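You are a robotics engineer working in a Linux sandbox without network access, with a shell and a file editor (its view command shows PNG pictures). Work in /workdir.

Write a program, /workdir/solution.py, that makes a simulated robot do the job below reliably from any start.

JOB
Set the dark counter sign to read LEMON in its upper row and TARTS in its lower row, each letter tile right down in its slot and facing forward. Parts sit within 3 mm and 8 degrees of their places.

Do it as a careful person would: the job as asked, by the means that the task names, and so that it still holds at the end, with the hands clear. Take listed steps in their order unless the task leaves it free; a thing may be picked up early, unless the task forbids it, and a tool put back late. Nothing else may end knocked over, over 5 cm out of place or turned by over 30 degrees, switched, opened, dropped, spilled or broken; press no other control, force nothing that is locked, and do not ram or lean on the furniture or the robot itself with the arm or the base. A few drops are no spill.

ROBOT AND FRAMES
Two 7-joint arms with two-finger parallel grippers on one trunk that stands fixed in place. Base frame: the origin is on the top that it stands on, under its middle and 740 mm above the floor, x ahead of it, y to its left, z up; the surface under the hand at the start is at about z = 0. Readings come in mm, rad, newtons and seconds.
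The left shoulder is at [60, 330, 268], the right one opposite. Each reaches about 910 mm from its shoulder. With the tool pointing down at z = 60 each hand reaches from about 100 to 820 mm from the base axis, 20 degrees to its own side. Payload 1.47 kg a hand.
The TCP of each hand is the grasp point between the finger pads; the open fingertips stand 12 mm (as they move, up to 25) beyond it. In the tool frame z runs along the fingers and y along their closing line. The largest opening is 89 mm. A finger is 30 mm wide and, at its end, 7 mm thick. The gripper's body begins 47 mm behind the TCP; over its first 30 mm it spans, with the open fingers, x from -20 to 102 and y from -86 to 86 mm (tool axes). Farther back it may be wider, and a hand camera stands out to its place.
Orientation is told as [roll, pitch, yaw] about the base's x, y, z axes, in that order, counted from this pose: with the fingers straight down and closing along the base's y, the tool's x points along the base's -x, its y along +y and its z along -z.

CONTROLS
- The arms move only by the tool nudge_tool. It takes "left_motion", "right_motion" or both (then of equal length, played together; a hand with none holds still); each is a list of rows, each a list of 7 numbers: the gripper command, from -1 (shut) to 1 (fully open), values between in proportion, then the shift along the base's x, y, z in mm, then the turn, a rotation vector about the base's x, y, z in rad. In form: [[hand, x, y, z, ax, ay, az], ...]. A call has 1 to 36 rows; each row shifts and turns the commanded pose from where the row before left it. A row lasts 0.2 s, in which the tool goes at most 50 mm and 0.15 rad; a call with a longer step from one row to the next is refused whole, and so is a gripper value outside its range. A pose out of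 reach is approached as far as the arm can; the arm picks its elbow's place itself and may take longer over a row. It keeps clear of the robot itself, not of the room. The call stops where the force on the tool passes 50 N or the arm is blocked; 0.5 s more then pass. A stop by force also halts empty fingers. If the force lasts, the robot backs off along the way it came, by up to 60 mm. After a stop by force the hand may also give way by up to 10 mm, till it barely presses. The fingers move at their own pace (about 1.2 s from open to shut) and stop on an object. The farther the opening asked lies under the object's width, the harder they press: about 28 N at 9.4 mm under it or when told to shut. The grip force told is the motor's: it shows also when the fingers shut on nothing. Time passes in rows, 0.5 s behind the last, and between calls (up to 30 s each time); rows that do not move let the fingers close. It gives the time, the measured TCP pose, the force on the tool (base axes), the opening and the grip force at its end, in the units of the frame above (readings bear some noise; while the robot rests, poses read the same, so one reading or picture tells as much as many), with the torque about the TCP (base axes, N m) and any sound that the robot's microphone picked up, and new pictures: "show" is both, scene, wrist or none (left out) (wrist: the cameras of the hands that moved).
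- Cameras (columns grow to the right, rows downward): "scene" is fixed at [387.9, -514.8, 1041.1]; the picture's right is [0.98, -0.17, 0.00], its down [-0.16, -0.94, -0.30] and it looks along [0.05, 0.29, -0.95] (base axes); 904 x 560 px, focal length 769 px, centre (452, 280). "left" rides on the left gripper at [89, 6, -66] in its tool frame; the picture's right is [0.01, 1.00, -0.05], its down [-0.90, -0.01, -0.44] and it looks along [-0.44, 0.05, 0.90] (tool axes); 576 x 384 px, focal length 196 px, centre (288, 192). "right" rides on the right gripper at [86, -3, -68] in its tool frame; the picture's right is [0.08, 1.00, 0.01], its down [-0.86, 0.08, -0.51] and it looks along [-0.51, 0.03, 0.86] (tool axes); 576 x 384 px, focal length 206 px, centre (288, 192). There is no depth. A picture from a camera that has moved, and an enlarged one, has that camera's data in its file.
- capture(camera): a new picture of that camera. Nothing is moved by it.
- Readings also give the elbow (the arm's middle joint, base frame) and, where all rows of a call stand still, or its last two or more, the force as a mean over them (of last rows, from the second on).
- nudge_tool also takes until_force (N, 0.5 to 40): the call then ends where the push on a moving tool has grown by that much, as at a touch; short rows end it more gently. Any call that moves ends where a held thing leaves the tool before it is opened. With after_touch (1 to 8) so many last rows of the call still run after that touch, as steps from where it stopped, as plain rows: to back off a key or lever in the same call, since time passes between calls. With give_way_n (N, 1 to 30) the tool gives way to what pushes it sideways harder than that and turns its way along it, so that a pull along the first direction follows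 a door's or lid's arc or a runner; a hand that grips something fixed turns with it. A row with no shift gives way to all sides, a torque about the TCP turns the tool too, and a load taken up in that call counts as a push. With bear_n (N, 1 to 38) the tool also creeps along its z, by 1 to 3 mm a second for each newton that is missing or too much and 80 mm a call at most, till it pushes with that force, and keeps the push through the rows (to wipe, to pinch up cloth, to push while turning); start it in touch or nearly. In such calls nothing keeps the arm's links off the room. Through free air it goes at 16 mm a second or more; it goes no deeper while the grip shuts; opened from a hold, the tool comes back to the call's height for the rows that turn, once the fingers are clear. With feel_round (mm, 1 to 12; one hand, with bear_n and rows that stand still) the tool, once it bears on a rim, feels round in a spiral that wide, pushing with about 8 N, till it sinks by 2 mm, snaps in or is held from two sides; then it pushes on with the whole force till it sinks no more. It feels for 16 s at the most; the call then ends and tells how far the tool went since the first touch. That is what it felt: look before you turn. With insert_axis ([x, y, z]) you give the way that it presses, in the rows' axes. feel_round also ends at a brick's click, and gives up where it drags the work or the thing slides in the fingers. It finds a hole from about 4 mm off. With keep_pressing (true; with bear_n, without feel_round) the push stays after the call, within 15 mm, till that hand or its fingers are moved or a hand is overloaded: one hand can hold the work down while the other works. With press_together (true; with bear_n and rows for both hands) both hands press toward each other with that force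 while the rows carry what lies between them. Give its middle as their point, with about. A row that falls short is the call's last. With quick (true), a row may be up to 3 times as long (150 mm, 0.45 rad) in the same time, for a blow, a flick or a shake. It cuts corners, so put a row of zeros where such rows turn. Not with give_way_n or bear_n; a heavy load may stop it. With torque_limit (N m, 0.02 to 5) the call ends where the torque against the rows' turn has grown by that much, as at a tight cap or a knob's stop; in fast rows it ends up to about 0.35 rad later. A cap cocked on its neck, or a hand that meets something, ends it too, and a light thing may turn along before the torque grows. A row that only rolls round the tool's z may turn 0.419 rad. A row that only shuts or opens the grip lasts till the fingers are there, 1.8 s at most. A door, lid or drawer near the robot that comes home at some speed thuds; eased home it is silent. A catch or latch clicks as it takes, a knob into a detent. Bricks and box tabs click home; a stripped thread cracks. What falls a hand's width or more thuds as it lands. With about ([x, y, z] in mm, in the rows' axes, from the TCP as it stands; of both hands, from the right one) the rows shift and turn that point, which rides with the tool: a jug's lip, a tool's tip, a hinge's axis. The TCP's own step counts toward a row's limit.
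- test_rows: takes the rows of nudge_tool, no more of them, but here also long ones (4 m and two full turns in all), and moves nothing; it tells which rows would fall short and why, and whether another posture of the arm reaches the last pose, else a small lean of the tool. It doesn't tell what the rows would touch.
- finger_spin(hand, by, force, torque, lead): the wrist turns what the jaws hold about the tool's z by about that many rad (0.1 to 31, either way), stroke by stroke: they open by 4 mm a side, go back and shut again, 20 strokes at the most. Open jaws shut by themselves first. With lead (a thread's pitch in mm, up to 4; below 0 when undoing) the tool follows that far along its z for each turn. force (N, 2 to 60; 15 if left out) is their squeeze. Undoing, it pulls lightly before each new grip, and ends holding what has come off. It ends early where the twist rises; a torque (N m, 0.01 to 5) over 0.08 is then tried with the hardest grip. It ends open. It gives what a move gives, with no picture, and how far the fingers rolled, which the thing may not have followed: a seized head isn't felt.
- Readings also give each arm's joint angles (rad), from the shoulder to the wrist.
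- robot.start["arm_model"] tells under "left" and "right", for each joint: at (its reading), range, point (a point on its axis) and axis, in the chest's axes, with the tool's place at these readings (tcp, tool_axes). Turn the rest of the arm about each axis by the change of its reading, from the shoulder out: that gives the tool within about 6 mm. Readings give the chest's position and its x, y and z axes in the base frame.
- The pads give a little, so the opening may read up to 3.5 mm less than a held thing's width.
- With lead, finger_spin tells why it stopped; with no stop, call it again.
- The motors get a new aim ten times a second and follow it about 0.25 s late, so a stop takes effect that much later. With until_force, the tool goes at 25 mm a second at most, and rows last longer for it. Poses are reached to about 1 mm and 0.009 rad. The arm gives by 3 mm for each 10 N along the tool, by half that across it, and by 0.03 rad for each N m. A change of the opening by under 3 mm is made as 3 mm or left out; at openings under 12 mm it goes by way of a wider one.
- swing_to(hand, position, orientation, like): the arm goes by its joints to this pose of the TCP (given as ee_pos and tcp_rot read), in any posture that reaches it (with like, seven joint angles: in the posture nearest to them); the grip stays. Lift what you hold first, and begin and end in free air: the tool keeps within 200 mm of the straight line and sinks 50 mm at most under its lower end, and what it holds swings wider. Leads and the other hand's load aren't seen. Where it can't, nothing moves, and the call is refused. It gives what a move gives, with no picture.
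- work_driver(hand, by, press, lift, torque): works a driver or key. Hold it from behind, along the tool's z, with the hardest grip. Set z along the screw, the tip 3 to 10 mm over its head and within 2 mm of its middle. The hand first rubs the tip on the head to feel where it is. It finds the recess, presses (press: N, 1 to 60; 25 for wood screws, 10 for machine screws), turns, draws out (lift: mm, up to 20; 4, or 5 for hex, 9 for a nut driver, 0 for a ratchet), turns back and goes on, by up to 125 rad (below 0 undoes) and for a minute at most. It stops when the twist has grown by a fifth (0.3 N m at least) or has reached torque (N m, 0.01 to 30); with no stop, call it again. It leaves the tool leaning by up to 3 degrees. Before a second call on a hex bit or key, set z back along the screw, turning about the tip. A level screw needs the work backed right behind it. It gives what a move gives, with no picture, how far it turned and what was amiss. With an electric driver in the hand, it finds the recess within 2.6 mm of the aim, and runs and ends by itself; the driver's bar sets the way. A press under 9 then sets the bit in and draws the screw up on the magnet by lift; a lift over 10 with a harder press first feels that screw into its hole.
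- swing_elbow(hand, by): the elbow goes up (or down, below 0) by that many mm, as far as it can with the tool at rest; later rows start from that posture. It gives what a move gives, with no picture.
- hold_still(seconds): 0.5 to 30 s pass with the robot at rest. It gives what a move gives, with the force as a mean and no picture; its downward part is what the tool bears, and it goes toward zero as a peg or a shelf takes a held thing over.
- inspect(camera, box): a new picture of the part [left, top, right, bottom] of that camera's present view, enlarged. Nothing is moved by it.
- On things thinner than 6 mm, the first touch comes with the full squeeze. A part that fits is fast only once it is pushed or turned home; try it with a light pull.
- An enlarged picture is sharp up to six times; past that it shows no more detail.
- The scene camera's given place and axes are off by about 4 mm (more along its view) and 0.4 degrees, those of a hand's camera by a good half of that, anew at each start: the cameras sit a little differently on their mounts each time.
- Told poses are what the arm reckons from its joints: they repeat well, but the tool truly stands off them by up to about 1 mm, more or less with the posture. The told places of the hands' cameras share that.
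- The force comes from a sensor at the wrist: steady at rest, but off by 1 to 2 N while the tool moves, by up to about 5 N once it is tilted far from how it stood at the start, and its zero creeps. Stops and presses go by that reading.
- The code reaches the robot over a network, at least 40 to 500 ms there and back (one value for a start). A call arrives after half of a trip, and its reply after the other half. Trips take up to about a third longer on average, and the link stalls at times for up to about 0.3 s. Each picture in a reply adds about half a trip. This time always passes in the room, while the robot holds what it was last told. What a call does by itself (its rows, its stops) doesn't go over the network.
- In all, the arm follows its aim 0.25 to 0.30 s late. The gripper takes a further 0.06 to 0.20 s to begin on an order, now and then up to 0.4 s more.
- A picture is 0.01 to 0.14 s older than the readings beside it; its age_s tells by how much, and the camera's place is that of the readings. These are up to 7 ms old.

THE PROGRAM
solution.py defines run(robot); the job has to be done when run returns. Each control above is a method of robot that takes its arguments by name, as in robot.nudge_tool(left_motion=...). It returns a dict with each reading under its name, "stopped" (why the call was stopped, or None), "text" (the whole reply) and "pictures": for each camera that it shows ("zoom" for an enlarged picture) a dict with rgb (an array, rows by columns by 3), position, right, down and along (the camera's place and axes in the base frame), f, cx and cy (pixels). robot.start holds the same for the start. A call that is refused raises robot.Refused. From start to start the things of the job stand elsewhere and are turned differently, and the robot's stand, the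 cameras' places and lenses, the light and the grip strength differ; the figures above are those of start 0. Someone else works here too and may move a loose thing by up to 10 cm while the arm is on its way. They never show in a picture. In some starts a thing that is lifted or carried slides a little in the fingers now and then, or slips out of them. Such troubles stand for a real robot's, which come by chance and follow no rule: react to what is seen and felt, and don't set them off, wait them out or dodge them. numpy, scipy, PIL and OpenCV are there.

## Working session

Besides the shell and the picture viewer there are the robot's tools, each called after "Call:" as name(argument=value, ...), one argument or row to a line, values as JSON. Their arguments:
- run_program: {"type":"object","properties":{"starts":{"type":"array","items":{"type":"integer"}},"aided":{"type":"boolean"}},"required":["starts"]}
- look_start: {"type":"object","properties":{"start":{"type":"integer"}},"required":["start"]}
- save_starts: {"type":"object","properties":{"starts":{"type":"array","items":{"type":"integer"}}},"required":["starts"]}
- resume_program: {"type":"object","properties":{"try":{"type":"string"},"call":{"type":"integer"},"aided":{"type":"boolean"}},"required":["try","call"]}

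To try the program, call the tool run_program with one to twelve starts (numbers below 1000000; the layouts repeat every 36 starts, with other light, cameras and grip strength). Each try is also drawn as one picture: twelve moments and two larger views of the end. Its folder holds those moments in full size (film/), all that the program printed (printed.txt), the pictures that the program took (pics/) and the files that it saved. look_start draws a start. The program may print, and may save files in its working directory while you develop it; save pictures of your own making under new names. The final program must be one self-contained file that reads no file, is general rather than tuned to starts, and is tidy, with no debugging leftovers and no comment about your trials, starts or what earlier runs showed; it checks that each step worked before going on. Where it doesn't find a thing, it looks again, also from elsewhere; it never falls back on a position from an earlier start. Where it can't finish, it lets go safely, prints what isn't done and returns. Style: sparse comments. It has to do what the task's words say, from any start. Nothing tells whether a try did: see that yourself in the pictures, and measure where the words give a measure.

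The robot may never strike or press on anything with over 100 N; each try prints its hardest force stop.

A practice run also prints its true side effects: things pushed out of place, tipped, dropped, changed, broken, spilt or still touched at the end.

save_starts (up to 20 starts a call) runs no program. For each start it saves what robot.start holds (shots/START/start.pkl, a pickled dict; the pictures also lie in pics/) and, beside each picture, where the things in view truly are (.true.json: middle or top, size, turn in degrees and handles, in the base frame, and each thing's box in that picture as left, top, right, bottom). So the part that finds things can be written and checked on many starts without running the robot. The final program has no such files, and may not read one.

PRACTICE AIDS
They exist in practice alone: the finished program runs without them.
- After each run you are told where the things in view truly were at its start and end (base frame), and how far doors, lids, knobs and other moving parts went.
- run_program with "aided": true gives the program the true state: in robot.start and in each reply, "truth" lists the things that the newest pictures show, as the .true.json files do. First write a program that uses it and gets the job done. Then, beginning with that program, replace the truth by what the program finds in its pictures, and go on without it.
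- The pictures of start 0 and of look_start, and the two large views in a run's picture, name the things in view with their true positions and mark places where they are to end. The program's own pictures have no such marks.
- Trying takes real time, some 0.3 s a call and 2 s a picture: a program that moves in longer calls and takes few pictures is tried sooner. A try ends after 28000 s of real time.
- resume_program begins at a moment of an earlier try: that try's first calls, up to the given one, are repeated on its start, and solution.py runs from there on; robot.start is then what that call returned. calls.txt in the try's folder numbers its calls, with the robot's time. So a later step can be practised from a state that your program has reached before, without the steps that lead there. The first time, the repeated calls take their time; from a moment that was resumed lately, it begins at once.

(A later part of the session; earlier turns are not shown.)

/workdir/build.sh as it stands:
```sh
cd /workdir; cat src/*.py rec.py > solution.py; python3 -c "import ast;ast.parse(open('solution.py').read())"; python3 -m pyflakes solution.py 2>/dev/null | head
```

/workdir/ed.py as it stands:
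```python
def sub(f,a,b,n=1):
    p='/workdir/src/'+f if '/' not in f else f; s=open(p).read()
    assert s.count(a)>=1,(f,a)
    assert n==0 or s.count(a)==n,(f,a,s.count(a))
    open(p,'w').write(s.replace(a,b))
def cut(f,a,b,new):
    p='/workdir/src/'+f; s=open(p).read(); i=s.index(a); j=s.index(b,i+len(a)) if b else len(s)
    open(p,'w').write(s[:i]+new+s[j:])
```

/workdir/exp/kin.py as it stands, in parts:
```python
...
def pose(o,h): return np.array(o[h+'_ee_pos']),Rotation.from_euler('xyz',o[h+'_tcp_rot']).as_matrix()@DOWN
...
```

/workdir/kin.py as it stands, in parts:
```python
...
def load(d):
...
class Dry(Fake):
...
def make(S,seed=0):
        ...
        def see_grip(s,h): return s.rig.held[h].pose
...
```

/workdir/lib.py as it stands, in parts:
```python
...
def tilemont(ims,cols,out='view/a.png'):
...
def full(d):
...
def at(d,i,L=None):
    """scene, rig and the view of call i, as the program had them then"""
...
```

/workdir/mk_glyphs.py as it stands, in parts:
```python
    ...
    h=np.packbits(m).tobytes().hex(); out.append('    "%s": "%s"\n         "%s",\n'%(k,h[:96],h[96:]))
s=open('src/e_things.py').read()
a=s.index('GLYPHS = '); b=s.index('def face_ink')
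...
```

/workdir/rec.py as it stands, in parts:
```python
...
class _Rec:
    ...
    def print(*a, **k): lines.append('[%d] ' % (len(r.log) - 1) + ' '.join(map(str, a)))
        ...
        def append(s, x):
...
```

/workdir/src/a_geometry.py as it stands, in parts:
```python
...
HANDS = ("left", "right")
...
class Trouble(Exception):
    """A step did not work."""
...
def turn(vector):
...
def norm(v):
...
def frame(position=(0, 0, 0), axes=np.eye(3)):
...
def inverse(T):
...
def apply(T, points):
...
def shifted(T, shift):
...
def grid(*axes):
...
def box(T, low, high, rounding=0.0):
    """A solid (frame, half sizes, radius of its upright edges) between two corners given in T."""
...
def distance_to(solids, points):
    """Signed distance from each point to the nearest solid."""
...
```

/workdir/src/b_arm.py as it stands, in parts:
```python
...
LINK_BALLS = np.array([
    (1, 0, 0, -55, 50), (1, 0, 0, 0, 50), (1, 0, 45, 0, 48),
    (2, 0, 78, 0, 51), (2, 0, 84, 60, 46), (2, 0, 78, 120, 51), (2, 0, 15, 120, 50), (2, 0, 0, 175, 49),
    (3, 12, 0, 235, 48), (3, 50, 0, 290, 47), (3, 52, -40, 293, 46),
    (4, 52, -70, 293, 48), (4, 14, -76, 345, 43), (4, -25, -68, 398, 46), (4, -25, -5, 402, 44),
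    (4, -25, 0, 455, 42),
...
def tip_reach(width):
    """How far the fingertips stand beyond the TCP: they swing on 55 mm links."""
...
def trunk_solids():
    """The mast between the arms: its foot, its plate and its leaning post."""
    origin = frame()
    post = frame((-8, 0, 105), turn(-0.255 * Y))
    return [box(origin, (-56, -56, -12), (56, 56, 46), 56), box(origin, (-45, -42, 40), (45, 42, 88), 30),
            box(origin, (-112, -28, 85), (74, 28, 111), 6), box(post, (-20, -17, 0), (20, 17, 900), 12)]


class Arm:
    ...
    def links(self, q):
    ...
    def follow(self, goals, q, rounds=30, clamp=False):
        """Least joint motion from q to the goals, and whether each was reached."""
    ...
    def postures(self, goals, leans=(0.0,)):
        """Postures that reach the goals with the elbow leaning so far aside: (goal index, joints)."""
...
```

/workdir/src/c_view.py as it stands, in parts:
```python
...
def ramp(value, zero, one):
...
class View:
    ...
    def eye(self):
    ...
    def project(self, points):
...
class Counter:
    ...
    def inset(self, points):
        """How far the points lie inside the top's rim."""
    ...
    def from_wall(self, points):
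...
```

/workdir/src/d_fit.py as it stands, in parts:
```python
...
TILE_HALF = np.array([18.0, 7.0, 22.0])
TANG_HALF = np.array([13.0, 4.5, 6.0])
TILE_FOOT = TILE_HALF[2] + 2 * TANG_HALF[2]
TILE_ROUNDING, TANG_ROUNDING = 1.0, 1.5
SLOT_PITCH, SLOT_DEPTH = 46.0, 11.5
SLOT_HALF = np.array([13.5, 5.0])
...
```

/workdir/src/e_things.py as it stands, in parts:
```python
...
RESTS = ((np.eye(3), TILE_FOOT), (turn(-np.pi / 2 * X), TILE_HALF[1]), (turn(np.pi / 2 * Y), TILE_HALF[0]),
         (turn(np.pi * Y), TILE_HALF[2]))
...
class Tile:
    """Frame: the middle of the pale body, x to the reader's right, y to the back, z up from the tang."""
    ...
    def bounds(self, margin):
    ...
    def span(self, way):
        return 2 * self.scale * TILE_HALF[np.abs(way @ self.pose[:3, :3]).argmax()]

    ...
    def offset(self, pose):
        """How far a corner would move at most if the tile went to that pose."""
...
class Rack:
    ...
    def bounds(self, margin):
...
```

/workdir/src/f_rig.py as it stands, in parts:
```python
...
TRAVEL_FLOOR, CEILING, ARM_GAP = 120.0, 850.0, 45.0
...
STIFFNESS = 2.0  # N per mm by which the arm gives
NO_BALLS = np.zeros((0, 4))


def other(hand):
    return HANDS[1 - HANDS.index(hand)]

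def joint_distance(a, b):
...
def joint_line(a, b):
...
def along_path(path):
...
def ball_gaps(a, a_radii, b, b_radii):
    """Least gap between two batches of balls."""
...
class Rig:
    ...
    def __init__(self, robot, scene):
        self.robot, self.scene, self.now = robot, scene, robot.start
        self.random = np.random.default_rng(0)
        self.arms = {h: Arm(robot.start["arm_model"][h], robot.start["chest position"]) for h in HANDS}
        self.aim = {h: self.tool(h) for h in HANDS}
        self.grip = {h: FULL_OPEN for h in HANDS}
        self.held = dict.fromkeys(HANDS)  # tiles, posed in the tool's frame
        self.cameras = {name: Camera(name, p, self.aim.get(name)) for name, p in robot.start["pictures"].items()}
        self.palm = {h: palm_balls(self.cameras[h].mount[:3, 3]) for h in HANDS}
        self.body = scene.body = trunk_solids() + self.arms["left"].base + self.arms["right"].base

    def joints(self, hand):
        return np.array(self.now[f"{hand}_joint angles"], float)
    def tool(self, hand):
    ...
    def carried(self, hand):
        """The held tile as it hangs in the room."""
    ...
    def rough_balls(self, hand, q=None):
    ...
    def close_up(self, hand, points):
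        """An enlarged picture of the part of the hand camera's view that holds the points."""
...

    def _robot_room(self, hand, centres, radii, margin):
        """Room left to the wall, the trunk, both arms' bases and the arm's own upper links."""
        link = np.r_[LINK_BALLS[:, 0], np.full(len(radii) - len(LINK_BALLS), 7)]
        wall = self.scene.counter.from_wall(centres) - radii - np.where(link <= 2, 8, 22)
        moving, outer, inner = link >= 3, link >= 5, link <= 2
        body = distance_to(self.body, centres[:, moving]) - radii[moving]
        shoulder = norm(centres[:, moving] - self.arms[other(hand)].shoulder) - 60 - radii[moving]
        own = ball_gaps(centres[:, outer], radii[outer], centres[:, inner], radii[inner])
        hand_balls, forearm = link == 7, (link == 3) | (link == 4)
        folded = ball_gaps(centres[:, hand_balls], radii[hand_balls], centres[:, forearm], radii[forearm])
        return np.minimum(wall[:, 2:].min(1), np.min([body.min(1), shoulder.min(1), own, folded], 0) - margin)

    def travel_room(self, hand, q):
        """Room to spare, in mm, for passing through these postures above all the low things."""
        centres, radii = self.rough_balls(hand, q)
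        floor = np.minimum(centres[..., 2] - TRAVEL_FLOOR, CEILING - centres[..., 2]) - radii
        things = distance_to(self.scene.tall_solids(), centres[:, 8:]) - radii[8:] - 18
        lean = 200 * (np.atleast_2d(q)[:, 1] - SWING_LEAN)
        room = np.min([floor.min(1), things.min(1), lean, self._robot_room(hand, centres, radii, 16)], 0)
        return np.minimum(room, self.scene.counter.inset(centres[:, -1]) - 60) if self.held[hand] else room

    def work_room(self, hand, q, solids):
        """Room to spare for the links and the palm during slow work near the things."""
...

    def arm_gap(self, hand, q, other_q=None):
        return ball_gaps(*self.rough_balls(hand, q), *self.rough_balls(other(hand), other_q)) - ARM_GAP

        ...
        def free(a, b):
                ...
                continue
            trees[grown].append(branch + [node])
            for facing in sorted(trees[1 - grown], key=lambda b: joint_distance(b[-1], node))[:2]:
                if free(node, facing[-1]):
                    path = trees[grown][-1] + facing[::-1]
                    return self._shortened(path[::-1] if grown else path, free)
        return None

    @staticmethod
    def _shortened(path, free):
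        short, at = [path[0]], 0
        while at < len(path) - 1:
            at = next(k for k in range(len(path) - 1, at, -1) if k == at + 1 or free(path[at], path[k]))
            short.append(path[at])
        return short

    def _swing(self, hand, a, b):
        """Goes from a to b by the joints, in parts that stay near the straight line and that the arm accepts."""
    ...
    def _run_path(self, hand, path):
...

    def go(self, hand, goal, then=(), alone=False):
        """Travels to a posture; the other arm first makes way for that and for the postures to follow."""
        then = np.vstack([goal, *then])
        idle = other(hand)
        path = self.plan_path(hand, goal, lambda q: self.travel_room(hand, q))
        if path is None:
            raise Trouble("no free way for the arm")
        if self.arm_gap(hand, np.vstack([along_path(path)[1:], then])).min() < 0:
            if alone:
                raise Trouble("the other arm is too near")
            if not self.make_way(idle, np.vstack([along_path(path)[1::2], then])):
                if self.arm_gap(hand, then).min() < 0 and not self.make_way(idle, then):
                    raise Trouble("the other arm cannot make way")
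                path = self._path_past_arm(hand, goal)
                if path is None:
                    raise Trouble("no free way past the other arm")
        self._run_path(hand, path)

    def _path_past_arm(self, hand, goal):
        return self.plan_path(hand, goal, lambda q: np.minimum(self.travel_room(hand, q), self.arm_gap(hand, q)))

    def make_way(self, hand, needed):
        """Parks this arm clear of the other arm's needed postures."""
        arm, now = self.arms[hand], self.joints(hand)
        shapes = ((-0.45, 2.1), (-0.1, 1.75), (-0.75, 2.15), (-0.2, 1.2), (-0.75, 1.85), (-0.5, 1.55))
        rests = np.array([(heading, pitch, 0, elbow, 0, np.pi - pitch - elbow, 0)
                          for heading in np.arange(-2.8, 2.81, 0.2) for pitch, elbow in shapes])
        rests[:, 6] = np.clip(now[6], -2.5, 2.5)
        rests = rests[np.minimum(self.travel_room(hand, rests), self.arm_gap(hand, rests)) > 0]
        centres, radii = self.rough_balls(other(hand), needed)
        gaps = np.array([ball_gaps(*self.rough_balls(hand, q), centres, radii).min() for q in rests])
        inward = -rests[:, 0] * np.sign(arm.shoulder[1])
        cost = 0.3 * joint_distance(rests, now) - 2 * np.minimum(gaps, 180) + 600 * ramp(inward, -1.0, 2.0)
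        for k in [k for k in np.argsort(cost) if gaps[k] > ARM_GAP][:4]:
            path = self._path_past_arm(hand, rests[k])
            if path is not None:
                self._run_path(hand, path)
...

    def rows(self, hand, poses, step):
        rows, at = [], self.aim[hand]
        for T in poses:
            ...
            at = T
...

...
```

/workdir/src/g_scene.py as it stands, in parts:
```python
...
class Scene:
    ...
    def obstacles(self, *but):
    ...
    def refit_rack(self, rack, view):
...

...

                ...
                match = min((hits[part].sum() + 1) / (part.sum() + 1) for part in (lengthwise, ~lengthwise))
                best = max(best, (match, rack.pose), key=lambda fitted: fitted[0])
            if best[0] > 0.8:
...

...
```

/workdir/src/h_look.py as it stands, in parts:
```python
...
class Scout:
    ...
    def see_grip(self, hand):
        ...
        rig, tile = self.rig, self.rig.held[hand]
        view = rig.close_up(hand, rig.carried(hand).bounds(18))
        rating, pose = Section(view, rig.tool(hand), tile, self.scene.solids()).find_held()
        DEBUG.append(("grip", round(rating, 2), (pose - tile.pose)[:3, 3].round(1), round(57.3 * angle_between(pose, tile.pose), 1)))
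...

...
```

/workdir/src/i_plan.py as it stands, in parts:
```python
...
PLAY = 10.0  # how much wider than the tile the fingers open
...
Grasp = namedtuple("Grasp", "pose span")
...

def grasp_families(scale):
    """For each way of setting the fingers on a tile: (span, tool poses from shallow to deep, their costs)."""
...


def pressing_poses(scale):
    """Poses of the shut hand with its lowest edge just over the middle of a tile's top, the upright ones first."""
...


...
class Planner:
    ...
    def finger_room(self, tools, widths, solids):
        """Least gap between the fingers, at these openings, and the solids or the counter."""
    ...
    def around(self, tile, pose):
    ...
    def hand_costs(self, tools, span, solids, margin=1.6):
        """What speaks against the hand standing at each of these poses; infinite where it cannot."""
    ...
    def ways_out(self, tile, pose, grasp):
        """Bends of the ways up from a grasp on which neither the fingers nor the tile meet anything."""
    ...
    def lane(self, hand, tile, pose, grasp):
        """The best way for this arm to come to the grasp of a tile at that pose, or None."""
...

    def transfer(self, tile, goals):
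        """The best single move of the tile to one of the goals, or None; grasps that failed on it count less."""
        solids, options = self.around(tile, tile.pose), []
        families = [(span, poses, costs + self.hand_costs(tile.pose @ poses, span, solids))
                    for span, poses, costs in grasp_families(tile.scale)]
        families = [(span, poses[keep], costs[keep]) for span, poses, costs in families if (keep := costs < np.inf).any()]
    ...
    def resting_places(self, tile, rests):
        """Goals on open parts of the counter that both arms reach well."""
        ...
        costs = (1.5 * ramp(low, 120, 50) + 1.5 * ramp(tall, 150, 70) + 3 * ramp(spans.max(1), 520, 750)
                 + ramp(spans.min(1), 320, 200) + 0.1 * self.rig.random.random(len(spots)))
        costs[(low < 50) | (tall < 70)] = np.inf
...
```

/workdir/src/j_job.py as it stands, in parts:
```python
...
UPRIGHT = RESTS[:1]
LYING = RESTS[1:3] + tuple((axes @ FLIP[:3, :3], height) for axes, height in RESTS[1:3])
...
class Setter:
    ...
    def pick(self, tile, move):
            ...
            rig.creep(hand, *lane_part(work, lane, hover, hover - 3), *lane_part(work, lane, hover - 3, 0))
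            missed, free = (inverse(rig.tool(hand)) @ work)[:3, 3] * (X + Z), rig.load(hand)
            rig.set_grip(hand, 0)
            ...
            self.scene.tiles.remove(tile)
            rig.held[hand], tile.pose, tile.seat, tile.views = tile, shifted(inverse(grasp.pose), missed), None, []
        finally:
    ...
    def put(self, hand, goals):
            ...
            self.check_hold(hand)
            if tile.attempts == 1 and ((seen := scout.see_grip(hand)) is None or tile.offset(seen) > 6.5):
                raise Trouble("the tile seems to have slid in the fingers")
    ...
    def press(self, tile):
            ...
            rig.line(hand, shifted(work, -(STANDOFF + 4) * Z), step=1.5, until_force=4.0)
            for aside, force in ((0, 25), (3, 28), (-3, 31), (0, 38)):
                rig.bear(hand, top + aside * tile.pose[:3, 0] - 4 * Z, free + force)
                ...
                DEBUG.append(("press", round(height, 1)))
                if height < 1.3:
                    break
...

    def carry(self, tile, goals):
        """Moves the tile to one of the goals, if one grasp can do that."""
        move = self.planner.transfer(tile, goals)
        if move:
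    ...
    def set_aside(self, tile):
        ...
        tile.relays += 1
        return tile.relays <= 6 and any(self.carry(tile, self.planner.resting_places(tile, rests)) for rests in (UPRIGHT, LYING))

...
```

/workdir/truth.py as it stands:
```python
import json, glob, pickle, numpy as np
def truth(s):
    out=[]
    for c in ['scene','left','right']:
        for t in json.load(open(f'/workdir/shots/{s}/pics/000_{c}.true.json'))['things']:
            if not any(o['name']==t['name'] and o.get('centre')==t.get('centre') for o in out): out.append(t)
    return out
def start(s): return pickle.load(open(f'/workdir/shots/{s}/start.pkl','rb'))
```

```bash
cd /workdir && python3 - <<'E'
from ed import *
cut('f_rig.py','    def _robot_room(','    def travel_room(','''    def _robot_room(self, centres, radii, margin):
        """Room left to the wall, the trunk, both arms' bases and the arm's own upper links."""
        link = np.r_[LINK_BALLS[:, 0], np.full(len(radii) - len(LINK_BALLS), 7)]
        wall = self.scene.counter.from_wall(centres) - radii - np.where(link <= 2, 8, 22)
        moving, outer, inner = link >= 3, link >= 5, link <= 2
        body = np.minimum(distance_to(self.body, centres[:, moving]), distance_to(self.pillars, centres[:, moving]) - 23)
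        own = ball_gaps(centres[:, outer], radii[outer], centres[:, inner], radii[inner]) - 10
        hand_balls, forearm = link == 7, (link == 3) | (link == 4)
        folded = ball_gaps(centres[:, hand_balls], radii[hand_balls], centres[:, forearm], radii[forearm])
        return np.minimum(wall[:, 2:].min(1), np.min([(body - radii[moving]).min(1), own, folded], 0) - margin)

''')
sub('f_rig.py','self._robot_room(hand, ','self._robot_room(',2)
sub('f_rig.py','''self.arms["right"].base
''','''self.arms["right"].base
        self.pillars = [box(frame(arm.shoulder), (-50, -50, -250), (50, 50, 50), 50) for arm in self.arms.values()]
''')
cut('f_rig.py','    def arm_gap(','    @staticmethod\n    def _shortened','''    def padded_balls(self, hand, q=None):
        """The arm's balls with its share of the gap that the arms keep; the shoulder stays put and needs less."""
        centres, radii = self.rough_balls(hand, q)
        return centres, radii + np.interp(np.arange(len(radii)), (1, 8), (0, ARM_GAP / 2))

    def arm_gap(self, hand, q):
        return ball_gaps(*self.padded_balls(hand, q), *self.padded_balls(other(hand)))

    def plan_path(self, hand, goal, past_arm):
        """Postures on a free way to the goal, or None; near its ends the way may be as tight as they are."""
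        arm, start = self.arms[hand], self.joints(hand)

        def room(q):
            return np.minimum(self.travel_room(hand, q), self.arm_gap(hand, q) if past_arm else np.inf)

        def free_part(a, b):
            q = joint_line(a, b)
            eased = np.min([lack * ramp(joint_distance(q, end), 200, 60) for end, lack in zip(ends, lacks)], 0)
            return np.cumprod(room(q) >= eased).mean()

        ends = np.array([start, goal])
        lacks = np.minimum(room(ends), 0) - 2
        if lacks[1] < -20:
            return None
        if free_part(start, goal) == 1:
            return [start, goal]
        trees = [[[start]], [[goal]]]
        for attempt in range(900):
            grown = attempt % 2
            if attempt < 6:
                raised = shifted(arm.pose(ends[grown]), Z * 60 * (1 + attempt // 2))
                wish = arm.follow(raised, ends[grown])[0][0]
            elif attempt % 6 < 2:
                wish = np.r_[self.random.choice(REST_POSTURES)[:6], ends[grown][6]]
            else:
                spread = min(0.25 + attempt / 200, 1.2)
                wish = start + self.random.random(7) * (goal - start) + self.random.normal(0, spread, 7)
            wish = np.clip(wish, arm.limits[:, 0] + 0.1, arm.limits[:, 1] - 0.1)
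            branch = min(trees[grown], key=lambda b: joint_distance(b[-1], wish))
            step = (wish - branch[-1]) * min(1, 400 / max(joint_distance(branch[-1], wish), 1))
            part = free_part(branch[-1], branch[-1] + step)
            if part < 0.25:
                continue
            trees[grown].append(branch + [branch[-1] + step * (part - 0.1)])
            facing = min(trees[1 - grown], key=lambda b: joint_distance(b[-1], trees[grown][-1][-1]))
            if free_part(trees[grown][-1][-1], facing[-1]) == 1:
                path = trees[grown][-1] + facing[::-1]
                return self._shortened(path[::-1] if grown else path, free_part)
        return None

''')
sub('f_rig.py','def _shortened(path, free):','def _shortened(path, free_part):')
sub('f_rig.py','or free(path[at], path[k]))','or free_part(path[at], path[k]) == 1)')
cut('f_rig.py','    def go(','    def rows(','''    def go(self, hand, goal, then=(), alone=False):
        """Travels to a posture; the other arm first makes way for that and for the postures to follow."""
        then, idle = np.vstack([goal, *then]), other(hand)
        for _ in range(2):
            path = self.plan_path(hand, goal, alone)
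            if path is None:
                raise Trouble("no free way for the arm")
            if not (alone or self.make_way(idle, np.vstack([along_path(path)[1::2], then]))):
                path = self.make_way(idle, then) and self.plan_path(hand, goal, True)
            if path:
                return self._run_path(hand, path)
            self.make_way(hand, REST_POSTURES[::len(REST_SHAPES)])
        raise Trouble("the other arm cannot make way")

    def make_way(self, hand, needed):
        """Parks this arm clear of the other arm's needed postures; whether it is clear of them."""
        if self.arm_gap(other(hand), needed).min() >= 0:
            return True
        now, wanted = self.joints(hand), self.padded_balls(other(hand), needed)
        rests = REST_POSTURES + np.clip(now[6], -2.5, 2.5) * np.eye(7)[6]
        rests = np.vstack([rests, rests + self.random.uniform(-1, 1, rests.shape) * (0.1, 0.1, 1.2, 0.3, 0.5, 0.4, 0.5)])
        rests = rests[np.minimum(self.travel_room(hand, rests), self.arm_gap(hand, rests)) > 0]
        gaps = np.array([ball_gaps(*self.padded_balls(hand, q), *wanted).min() for q in rests])
        inward = -rests[:, 0] * np.sign(self.arms[hand].shoulder[1])
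        cost = (0.3 * joint_distance(rests, now) - 2 * np.minimum(gaps, 135) + 600 * ramp(inward, -1.0, 2.0)
                + 200 * (rests[:, 2] != 0))
        cost[gaps <= 0] = np.inf
        for _ in range(min(3, np.sum(gaps > 0))):
            rest = rests[cost.argmin()]
            if path := self.plan_path(hand, rest, True):
                self._run_path(hand, path)
                return True
            cost += 900 * ramp(np.abs(rests[:, 0] - rest[0]), 1.5, 0.3)
        return False

''')
sub('f_rig.py','''NO_BALLS = np.zeros((0, 4))
''','''NO_BALLS = np.zeros((0, 4))
REST_SHAPES = ((-0.75, 2.15), (-0.45, 2.1), (-0.1, 1.75), (-0.2, 1.2), (-0.75, 1.85), (-0.5, 1.55))
REST_POSTURES = np.array([(heading, pitch, 0, elbow, 0, np.pi - pitch - elbow, 0)
                          for heading in np.arange(-2.8, 2.81, 0.2) for pitch, elbow in REST_SHAPES])
''')
sub('i_plan.py','+ ramp(spans.min(1), 320, 200) + 0.1','+ ramp(spans.min(1), 320, 200) + 4 * ramp(spots[:, 0], 120, 0) + 0.1')
sub('j_job.py','((0, 25), (3, 28), (-3, 31), (0, 38))','((0, 27), (2, 30), (-2, 33), (0, 38))')
sub('j_job.py','if height < 1.3:','if height < 0.8:')
sub('g_scene.py','''                best = max(best, (match, rack.pose), key=lambda fitted: fitted[0])''','''                moved = ramp(norm((rack.pose - before)[:3, 3]), 3, 7)
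                best = max(best, (match - 0.17 * moved, rack.pose), key=lambda fitted: fitted[0])''')
E
export OMP_NUM_THREADS=1 OPENBLAS_NUM_THREADS=1; python3 kin.py add runs/008_start20; (timeout 550 python3 kin.py 5 9 15 15:3 5:1 20 2 > o1.txt & timeout 550 python3 kin.py 17 29 21 9:1 17:1 0 1 > o2.txt; wait); cat o1.txt o2.txt
```

```text
5 OK 66 sw 28s Sr3.8 Rr2.0 Tr2.1 Or1.9 Al0.9 Tr1.0 Lr1.5 Er1.2 Nl0.5 Ml0.4
9 OK 74 sw 18s Lr4.0>350,175 Lr4.2 Rl0.9 Ar1.0 Sr0.4 Tr0.6x2 Ol0.5 Ml0.2 Er0.7 Nl0.2
15 OK 63 sw 15s Ll3.1 Tr2.1 Ar0.7 Rl0.8 Sr0.6 El0.6 Tr0.6 Ml0.6 Nr1.0 Or1.0
15 OK 63 sw 12s Ll3.1 Tr2.1 Ar0.7 Rl0.6 Sr0.6 Er0.6 Tr0.7 Ml0.6 Nr1.0 Or1.0
5 OK 62 sw 32s Sr3.8 Rr2.0 Tl1.9 Ol1.8 Al0.8 Tr1.0 Lr1.5 Er1.2 Nl0.8 Ml0.4
20 FAIL 52 sw 7s !no tile is found for LEMONTARTSx3 noview !no tile is found for LEMONTARTS noviewx2 !no tile is found for LEMONTARTSx4 noview !no tile is found for LEMONTARTSx2
2 OK 72 sw 20s Ar1.1 Tr1.0 Rr0.6 Sr0.8 Lr0.3 Tr0.6 Ml0.9 Or0.7 Nl0.5 El0.5
17 OK 61 sw 59s Lr2.9>400,-25 Lr4.2>375,0 Ll0.9 Tr1.4>400,-25 Tr2.5 Sr1.8 Al1.8 Rr1.3 Tl0.8 Nl1.5 Or0.8 Ml0.5 El0.6
29 OK 53 sw 23s Tr1.4 Al1.0 El1.0 Ll1.4 Rl0.7 Ol0.2 Ml0.4 Tr0.7 Nl0.4 Sr0.8
21 OK 54 sw 28s Sr4.0>175,150 Sr1.1 Tl0.7 Tr0.9 Ar0.6 Rl0.8 Ol0.8 Ml0.3 Nl0.4 El0.4 Ll0.4
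9 OK 62 sw 16s Lr4.0>325,150 Lr4.1 Rl0.9 Ar0.9 Sr0.4 Tr0.9 Tr0.3 Ol0.4 Ml0.2 Er0.7 Nl0.2
17 OK 66 sw 51s Lr2.9>375,0 Lr4.1>400,-25 Ll0.8 Tr1.3>400,-50 Tr2.9 Sr1.7 Al1.1 Rr1.3 Tl0.8 Nl1.4 Or0.8 Ml0.6 El0.6
0 OK 59 sw 15s Er2.7 Sr0.8 Tr0.4 Rl0.8 Ar0.6 Tr0.5 Ol0.4 Nl0.4 Ll0.4 Mr0.6
1 OK 42 sw 13s Tr0.7x2 Rr0.2 Sl0.9 Al0.4 Nl0.4 Lr0.9 Ml0.8 Or0.9 El0.3
```

```bash
cd /workdir && cat > t_g.py <<'E'
from kin import *
S=pickle.load(open('kin/%s.pkl'%sys.argv[1],'rb')); st,sc,rig,r=make(S); pl=st.planner
t=min(sc.tiles,key=lambda t:norm(t.pose[:2,3]-eval(sys.argv[2]))); print(t.pose,t.letter,sc.level)
solids=pl.around(t,t.pose)
for span,poses,costs in grasp_families(t.scale):
    tools=t.pose@poses; lean=np.degrees(np.arccos(-tools[0,2,2]))
    if lean>78: continue
    room=pl.finger_room(tools,(span,span+PLAY),solids); k=room.argmax(); s=''
    if room[k]>1:
        g=Grasp(poses[k],span)
        for h in HANDS:
            q=rig.arms[h].postures(tools[k],(0,-.35,.35,-.8,.8))[1]; s+=' %s n%d room %s lane %s'%(h,len(q),rig.work_room(h,q,sc.obstacles(t)).max().round() if len(q) else '-',bool(pl.lane(h,t,t.pose,g)))
        s+=' ways %d'%len(list(pl.ways_out(t,t.pose,g)))
    if room[k]>-4: print(round(span),tools[0,:3,2].round(1),tools[0,2,0].round(1),'room',room[k].round(1),s)
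E
python3 t_g.py 18 81,-18;  python3 t_g.py 9 89,195
```

```text
[[ -0.51  -0.    -0.86  76.28]
 [  0.86  -0.    -0.51 -21.29]
 [  0.    -1.     0.    -2.  ]
 [  0.     0.     0.     1.  ]] N -8.652252646180884
34 [-0.4 -0.3 -0.9] 0.5 room -1.4 
34 [-0.6 -0.4 -0.7] 0.7 room -1.8 
34 [-0.4 -0.3 -0.9] -0.5 room -1.4 
34 [-0.6 -0.4 -0.7] -0.7 room -1.8 
[[  0.99  -0.    -0.16  88.76]
 [  0.16   0.     0.99 199.26]
 [  0.    -1.     0.    -1.58]
 [  0.     0.     0.     1.  ]] L -8.23470270641237
34 [ 0.1 -0.9 -0.5] -0.9 room -1.2 
34 [ 0.1 -0.7 -0.7] -0.7 room 4.6  left n0 room - lane False right n0 room - lane False ways 6
34 [ 0.1 -0.5 -0.9] -0.5 room 6.2  left n0 room - lane False right n5 room -110.0 lane False ways 6
34 [ 0.  -0.3 -1. ] -0.3 room 7.6  left n0 room - lane False right n5 room -78.0 lane False ways 12
34 [ 0.  0. -1.] 0.0 room 11.5  left n0 room - lane False right n7 room -64.0 lane False ways 12
34 [-0.   0.3 -1. ] 0.3 room 7.6  left n0 room - lane False right n8 room -25.0 lane False ways 12
34 [-0.1  0.5 -0.9] 0.5 room 4.4  left n4 room 1.0 lane True right n8 room 0.0 lane True ways 10
34 [-0.1  0.7 -0.7] 0.7 room -2.1 
34 [ 0.1 -0.9 -0.5] 0.9 room -1.2 
34 [ 0.1 -0.7 -0.7] 0.7 room 4.6  left n0 room - lane False right n0 room - lane False ways 6
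34 [ 0.1 -0.5 -0.9] 0.5 room 6.2  left n0 room - lane False right n3 room -109.0 lane False ways 6
34 [ 0.  -0.3 -1. ] 0.3 room 7.6  left n0 room - lane False right n4 room -70.0 lane False ways 12
34 [ 0.  0. -1.] 0.0 room 11.5  left n0 room - lane False right n6 room -21.0 lane False ways 12
34 [-0.   0.3 -1. ] -0.3 room 7.6  left n0 room - lane False right n8 room 13.0 lane True ways 12
34 [-0.1  0.5 -0.9] -0.5 room 4.4  left n5 room 6.0 lane True right n8 room 6.0 lane True ways 10
34 [-0.1  0.7 -0.7] -0.7 room -2.1 
```

```bash
cd /workdir && python3 - <<'E'
from ed import *
cut('i_plan.py','def grasp_families(','def pressing_poses(','''def grasp_families(tile):
    """For each way of setting the fingers on the tile: (span, tool poses from shallow to deep, their costs)."""
    pad, families, upright = grid(np.arange(-14, 15, 2), [0], -np.arange(1, 36, 2)), [], tile.pose[2, 2] > 0.999
    places = grid((0, 9) if upright else (-22, -15, -8, 0, 9, 15, 22), np.arange(-14, 4.1, 1.0))
    ways = [(Y, Z, Z, TILE_HALF, 0.0), (X, Z, Z, TILE_HALF, 0.3)] + [(Z, Y, X, TANG_HALF, 1.0)] * (not upright)
    for (axis, up, aside, half, cost), sign, tilt in itertools.product(ways, (1, -1), np.radians(range(-165, 181, 15))):
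        span, along = TILE_SPANS @ axis * tile.scale, turn(tilt * axis) @ -up
        tips = frame(places @ [aside, along], np.c_[np.cross(sign * axis, along), sign * axis, along])
        covered = 4.0 * np.all(np.abs(apply(tips, pad)) < half * tile.scale, -1).sum(1)
        costs = cost + 1.5 * ramp(covered, 650, 50) + ramp(covered, 130, 50) + 0.3 * abs(tilt * up[2]) + 0.01 * norm(places)
        tools = shifted(tips, -tip_reach(span) * along - axis * Z * TANG_HALF * tile.scale)
        families.append((span, tools[covered > 50], costs[covered > 50]))
    return families


''')
sub('i_plan.py','grasp_families(tile.scale)]','grasp_families(tile)]')
sub('d_fit.py','TILE_FOOT = TILE_HALF[2] + 2 * TANG_HALF[2]\n','TILE_FOOT = TILE_HALF[2] + 2 * TANG_HALF[2]\nTILE_SPANS = 2 * (TILE_HALF + TANG_HALF * Z)\n')
sub('e_things.py','2 * self.scale * TILE_HALF[np.abs','self.scale * TILE_SPANS[np.abs')
sub('h_look.py','''        view = rig.close_up(hand, rig.carried(hand).bounds(18))
''','''        if abs(tile.pose[1, 2]) > 0.5:
            return None
        view = rig.close_up(hand, rig.carried(hand).bounds(18))
''')
sub('j_job.py','((seen := scout.see_grip(hand)) is None or tile.offset(seen) > 6.5)','(seen := scout.see_grip(hand)) is not None and tile.offset(seen) > 6.5')
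E
sed -i 's/grasp_families(t.scale)/grasp_families(t)/' t_g.py
cat > t_drop.py <<'E'
from kin import *
for name in sys.argv[2:]:
    S=pickle.load(open('kin/%s.pkl'%name,'rb')); st,sc,rig,r=make(S); pl=st.planner; rng=np.random.default_rng(int(name)); out=[]
    P=np.array([t.pose[:3,3] for t in sc.tiles if t.letter not in list('CHPU')])
    while len(out)<int(sys.argv[1]):
        a=P[rng.integers(len(P))]; p=a+(sc.sign.pose[:3,3]-a)*rng.choice([0,1,rng.random()])+rng.normal(0,50,3); p[2]=sc.level+7*sc.scale
        t=Tile(frame(p,turn(rng.uniform(0,6.3)*Z)@RESTS[1][0]),sc.scale); pts=apply(t.pose,t.edges[:,:3]*t.scale); g=distance_to(sc.obstacles()+rig.body,pts).min()
        if not 0.5<g<20 or sc.counter.inset(pts).min()<0: continue
        sc.tiles.append(t); t0=time.time(); k=next((k for k,rests in zip('UL',(UPRIGHT,LYING)) if pl.transfer(t,pl.resting_places(t,rests))),None); sc.tiles.pop()
        out.append('%s%.0f'%(k,time.time()-t0) if k else 'NONE(%d,%d g%d %.0fs)'%(*p[:2],g,time.time()-t0))
    print(name,*out,flush=True)
E
export OMP_NUM_THREADS=1 OPENBLAS_NUM_THREADS=1; python3 t_g.py 18 81,-18; (timeout 500 python3 t_drop.py 14 0 5 15 > o1.txt & timeout 500 python3 t_drop.py 14 17 29 18 > o2.txt; wait); cat o1.txt o2.txt
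```

```text
[[ -0.51  -0.    -0.86  76.28]
 [  0.86  -0.    -0.51 -21.29]
 [  0.    -1.     0.    -2.  ]
 [  0.     0.     0.     1.  ]] N -8.652252646180884
34 [-0.2 -0.1 -1. ] 0.3 room 1.4  left n7 room -16.0 lane False right n5 room -16.0 lane False ways 0
34 [-0.4 -0.3 -0.9] 0.5 room -1.2 
34 [-0.6 -0.4 -0.7] 0.7 room -1.8 
34 [-0.2 -0.1 -1. ] -0.3 room 1.4  left n7 room -16.0 lane False right n6 room -16.0 lane False ways 0
34 [-0.4 -0.3 -0.9] -0.5 room -1.2 
34 [-0.6 -0.4 -0.7] -0.7 room -1.8 
53 [-0.4  0.7 -0.5] -0.9 room 0.2 
53 [-0.4  0.6 -0.7] -0.7 room -1.0 
53 [-0.3  0.4 -0.9] -0.5 room -1.6 
53 [-0.1  0.2 -1. ] -0.3 room 0.1 
53 [-0.4  0.7 -0.5] 0.9 room 0.2 
53 [-0.4  0.6 -0.7] 0.7 room -1.0 
53 [-0.3  0.4 -0.9] 0.5 room -1.6 
53 [-0.1  0.2 -1. ] 0.3 room 0.1 
0 L3 U1 L6 L3 L3 U1 U1 L3 U1 U3 L2 L3 U1 L4
5 L2 U1 L3 U1 L3 L3 L2 L2 L2 L6 U1 L5 L2 L4
15 L3 U2 L2 U1 L3 L3 L3 U2 U1 L7 L4 L9 L4 L4
17 L3 L3 U1 L4 U2 L6 U1 L2 L5 L3 L3 U2 L3 U3
29 L5 L6 NONE(844,156 g7 6s) L5 L4 L1 U1 L3 L3 L4 L3 U2 U2 L3
18 L5 U2 L3 L2 L3 U1 L2 L3 L2 L2 L4 U1 L4 L6
```

```bash
cd /workdir && cat > t_h.py <<'E'
from lib import *
d='runs/022_start18'; st,sc,rig,v=at(d,600); L=st.L; C=[]
for j in range(400,953):
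    if L[j][0] in('capture','inspect'):
        p=[*L[j][2]['pictures'].values()][0]; r=np.array([60,-20,10])-p['position']; z=r@p['along']; u=p['f']*(r@p['right'])/z+p['cx']; w=p['f']*(r@p['down'])/z+p['cy']
        if 30<u<546 and 30<w<354: C.append((p['f']/z,j))
ims=[]
for _,j in sorted(C)[::-1][:6]:
    v=st.view(j); p=np.array([[40,-10,20.]]); k=500/(200*v.f/((p[0]-v.eye)@v.pose[:3,2])); c=v.project(p)[0]; M=np.array([[k,0,250-k*c[0]],[0,k,250-k*c[1]]]); im=cv2.warpAffine(v.rgb,M,(500,500),flags=cv2.INTER_CUBIC)
    for z,col in ((sc.level,(255,0,0)),(46,(0,0,255))):
        for q in v.project(turn(np.outer(np.linspace(0,6.28,40),Z))@(56,0,z)): cv2.circle(im,tuple((M@[*q,1]).astype(int)),1,col,-1)
    ims.append(im); print(j,v.eye.round(),round(_,1))
tilemont(ims,3)
E
python3 t_h.py
```

```text
814 [-75. 246. 382.] 0.7
781 [   5. -141.  377.] 0.6
882 [  23. -162.  348.] 0.6
680 [143. 103. 381.] 0.6
679 [143. 103. 381.] 0.6
611 [ 82.  14. 360.] 0.6
```

View /workdir/view/a.png

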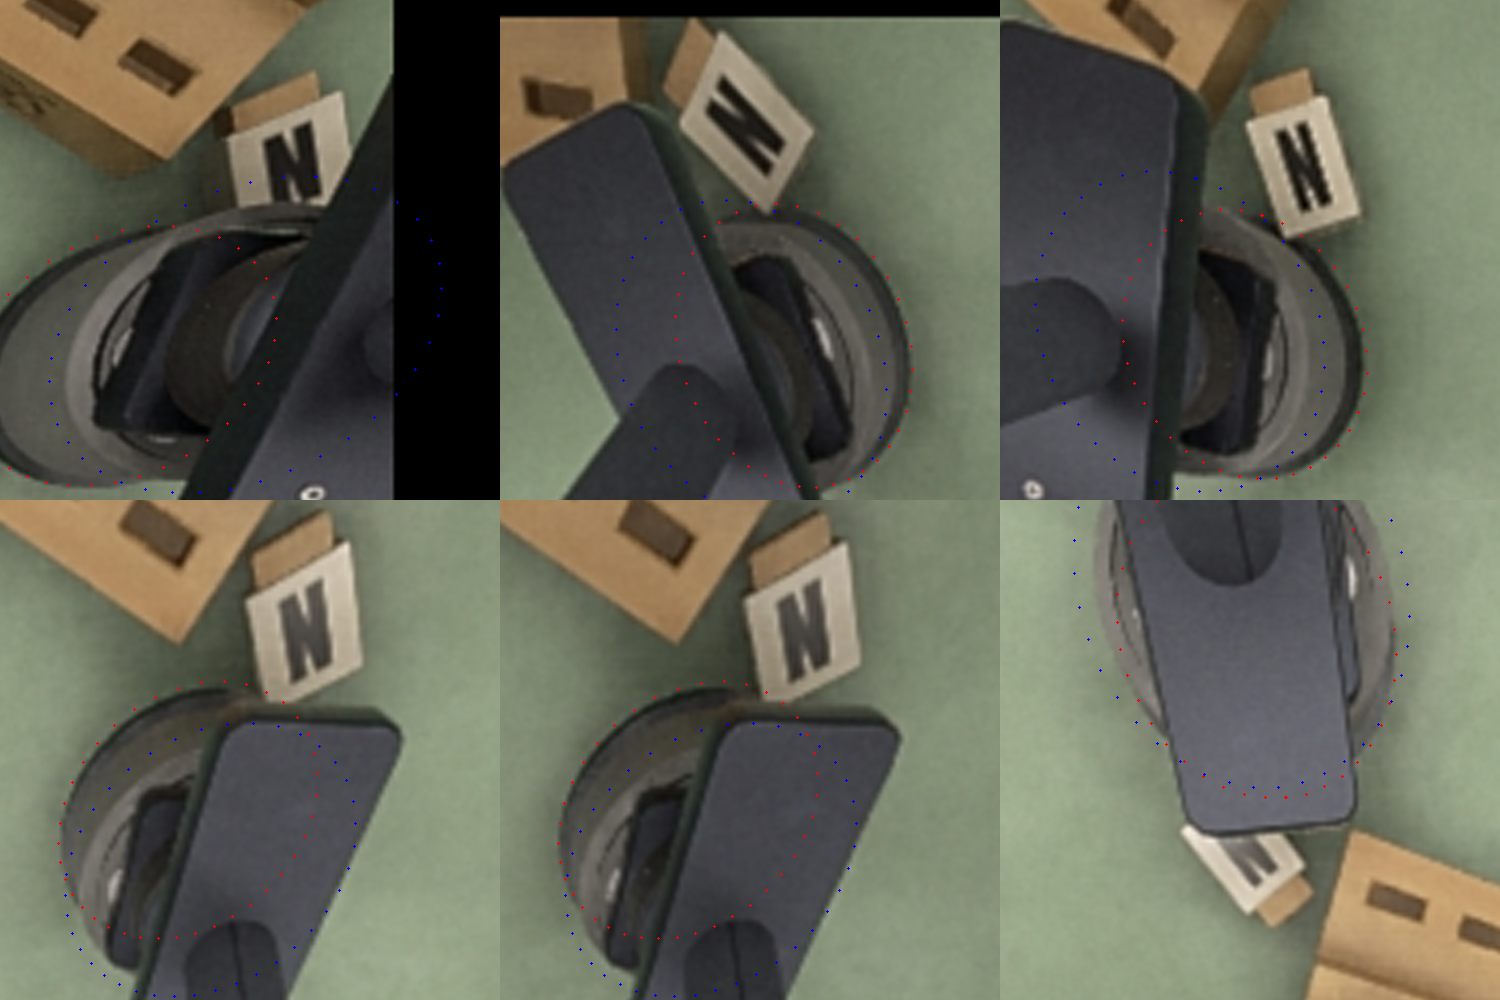

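```bash
cd /workdir && python3 - <<'E'
from ed import *
sub('b_arm.py','box(origin, (-56, -56, -12), (56, 56, 46), 56)','box(origin, (-54, -54, -12), (54, 54, 46), 54)')
sub('i_plan.py','(-22, -15, -8, 0, 9, 15, 22), np.arange(-14, 4.1, 1.0))','np.arange(-25, 26, 5), np.arange(-14, 6.1, 1.0))')
sub('i_plan.py','''        covered = 4.0 * np.all(np.abs(apply(tips, pad)) < half * tile.scale, -1).sum(1)
''','''        covered = 4.0 * np.all(np.abs(apply(tips, pad)) < half * tile.scale, -1).sum(1)
        firm = covered > (25 if axis[2] else 50)
''')
sub('i_plan.py','tools[covered > 50], costs[covered > 50]','tools[firm], costs[firm]')
E
export OMP_NUM_THREADS=1 OPENBLAS_NUM_THREADS=1; python3 t_g.py 18 81,-18; timeout 400 python3 kin.py 18
```

```text
[[ -0.51  -0.    -0.86  76.28]
 [  0.86  -0.    -0.51 -21.29]
 [  0.    -1.     0.    -2.  ]
 [  0.     0.     0.     1.  ]] N -8.652252646180884
34 [-0.2 -0.1 -1. ] 0.3 room 1.7  left n7 room -16.0 lane False right n5 room -16.0 lane False ways 0
34 [-0.4 -0.3 -0.9] 0.5 room 0.9 
34 [-0.6 -0.4 -0.7] 0.7 room 0.7 
34 [-0.7 -0.4 -0.5] 0.9 room -3.5 
34 [-0.2 -0.1 -1. ] -0.3 room 1.7  left n7 room -20.0 lane False right n6 room -20.0 lane False ways 0
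34 [-0.4 -0.3 -0.9] -0.5 room 0.9 
34 [-0.6 -0.4 -0.7] -0.7 room 0.7 
34 [-0.7 -0.4 -0.5] -0.9 room -3.5 
53 [-0.4  0.7 -0.5] -0.9 room 0.7 
53 [-0.4  0.6 -0.7] -0.7 room 0.5 
53 [-0.3  0.4 -0.9] -0.5 room 1.0 
53 [-0.1  0.2 -1. ] -0.3 room 2.8  left n6 room -19.0 lane False right n7 room -19.0 lane False ways 4
53 [-0.4  0.7 -0.5] 0.9 room 0.7 
53 [-0.4  0.6 -0.7] 0.7 room 0.5 
53 [-0.3  0.4 -0.9] 0.5 room 1.0 
53 [-0.1  0.2 -1. ] 0.3 room 2.8  left n5 room -18.0 lane False right n8 room -20.0 lane False ways 4
18 FAIL 96 sw 65s Lr4.7 Rr1.0 Al0.6 Tr0.7 Sl0.9 Tr0.8 Mr1.1 El0.8 Or0.7 !no grasp is found for the remainin noview !no grasp is found for the remainin noview !no grasp is found for the remaininx8
```

```bash
cd /workdir && python3 - <<'E'
from ed import *
cut('i_plan.py','def grasp_families(','def pressing_poses(','''def grasp_families(tile, cornered):
    """For each way of setting the fingers on the tile: (span, tool poses, their costs).

    A cornered tile may be taken by its very end, and off centre so that the closing fingers draw it out.
    """
    pad, families, upright = grid(np.arange(-14, 15, 2), [0], -np.arange(1, 36, 2)), [], tile.pose[2, 2] > 0.999
    asides = np.arange(-25, 26, 5) if cornered else (0, 9) if upright else (-15, -8, 0, 9, 15)
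    places = grid(asides, np.arange(-14, 6.1, 1.0), (-3, 0, 3) if cornered and not tile.seat else [0])
    ways = [(Y, Z, Z, TILE_HALF, 0.0), (X, Z, Z, TILE_HALF, 0.3)] + [(Z, Y, X, TANG_HALF, 1.0)] * (not upright)
    for (axis, up, aside, half, cost), sign, tilt in itertools.product(ways, (1, -1), np.radians(range(-165, 181, 15))):
        span, along = TILE_SPANS @ axis * tile.scale, turn(tilt * axis) @ -up
        tips = frame(places @ [aside, along, axis], np.c_[np.cross(sign * axis, along), sign * axis, along])
        covered = 4.0 * np.all(np.abs(apply(tips, pad)) < half * tile.scale, -1).sum(1)
        firm = covered > (25 if axis[2] else 50)
        costs = cost + 1.5 * ramp(covered, 650, 50) + ramp(covered, 130, 50) + 0.3 * abs(tilt * up[2]) + 0.01 * norm(places)
        tools = shifted(tips, -tip_reach(span) * along - axis * Z * TANG_HALF * tile.scale)
        families.append((span, tools[firm], (costs + 0.1 * np.abs(places[:, 2]))[firm]))
    return families


''')
sub('i_plan.py','grasp_families(tile)]','grasp_families(tile, cornered)]')
sub('i_plan.py','def transfer(self, tile, goals):','def transfer(self, tile, goals, cornered=False):')
sub('j_job.py','def carry(self, tile, goals):','def carry(self, tile, goals, cornered=False):')
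sub('j_job.py','move = self.planner.transfer(tile, goals)','move = self.planner.transfer(tile, goals, cornered)')
sub('j_job.py','''        return tile.relays <= 6 and any(self.carry(tile, self.planner.resting_places(tile, rests)) for rests in (UPRIGHT, LYING))''','''        ways = ((UPRIGHT, False), (LYING, False), (UPRIGHT + LYING, True))
        return tile.relays <= 8 and any(self.carry(tile, self.planner.resting_places(tile, rests), cornered)
                                        for rests, cornered in ways)''')
sub('j_job.py','''            missed, free = (inverse(rig.tool(hand)) @ work)[:3, 3] * (X + Z), rig.load(hand)''','''            in_hand, free = (inverse(rig.tool(hand)) @ tile.pose)[:3, 3] * (X + Z), rig.load(hand)''')
sub('j_job.py','shifted(inverse(grasp.pose), missed)','frame(in_hand, grasp.pose[:3, :3].T)')
E
sed -i 's/grasp_families(t)/grasp_families(t,True)/' t_g.py
export OMP_NUM_THREADS=1 OPENBLAS_NUM_THREADS=1; time python3 t_g.py 18 81,-18; timeout 400 python3 kin.py 18
```

```text
[[ -0.51  -0.    -0.86  76.28]
 [  0.86  -0.    -0.51 -21.29]
 [  0.    -1.     0.    -2.  ]
 [  0.     0.     0.     1.  ]] N -8.652252646180884
34 [-0.2 -0.1 -1. ] 0.3 room 3.0  left n7 room -14.0 lane False right n5 room -14.0 lane False ways 0
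34 [-0.4 -0.3 -0.9] 0.5 room 2.3  left n9 room -21.0 lane False right n4 room -21.0 lane False ways 2
34 [-0.6 -0.4 -0.7] 0.7 room 1.7  left n9 room -33.0 lane False right n3 room -33.0 lane False ways 2
34 [-0.7 -0.4 -0.5] 0.9 room -2.3 
34 [-0.2 -0.1 -1. ] -0.3 room 3.0  left n7 room -18.0 lane False right n6 room -18.0 lane False ways 0
34 [-0.4 -0.3 -0.9] -0.5 room 2.3  left n9 room -20.0 lane False right n6 room -20.0 lane False ways 2
34 [-0.6 -0.4 -0.7] -0.7 room 1.7  left n7 room -33.0 lane False right n5 room -33.0 lane False ways 2
34 [-0.7 -0.4 -0.5] -0.9 room -2.3 
53 [-0.4  0.7 -0.5] -0.9 room 0.7 
53 [-0.4  0.6 -0.7] -0.7 room 1.0  left n5 room -12.0 lane False right n5 room -13.0 lane False ways 6
53 [-0.3  0.4 -0.9] -0.5 room 1.0 
53 [-0.1  0.2 -1. ] -0.3 room 2.8  left n6 room -19.0 lane False right n7 room -19.0 lane False ways 4
53 [-0.4  0.7 -0.5] 0.9 room 0.7 
53 [-0.4  0.6 -0.7] 0.7 room 1.0  left n4 room 7.0 lane True right n6 room 5.0 lane True ways 6
53 [-0.3  0.4 -0.9] 0.5 room 1.0 
53 [-0.1  0.2 -1. ] 0.3 room 2.8  left n5 room -18.0 lane False right n8 room -20.0 lane False ways 4
18 FAIL 92 sw 76s Lr4.7 Rr1.0 Al0.6 Tr0.7 Sl0.9 Tr0.8 Mr1.1 El0.8 Or0.6 !no grasp is found for the remainin noview !no grasp is found for the remainin noview !no grasp is found for the remaininx8
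real	0m5.736s
user	0m5.053s
sys	0m0.680s
```

```bash
cd /workdir && python3 - <<'E'
from ed import *
sub('i_plan.py','self.hand_costs(tile.pose @ poses, span, solids))','self.hand_costs(tile.pose @ poses, span, solids, 0.5 if cornered else 1.6))')
E
export OMP_NUM_THREADS=1 OPENBLAS_NUM_THREADS=1; timeout 400 python3 kin.py 18; sh build.sh
```

```text
18 FAIL 40 sw 59s Nl6.2>325,50 !there is no place to put the tile  noviewx2 !there is no place to put the tile x9 !The left hand could not withdraw: 
```

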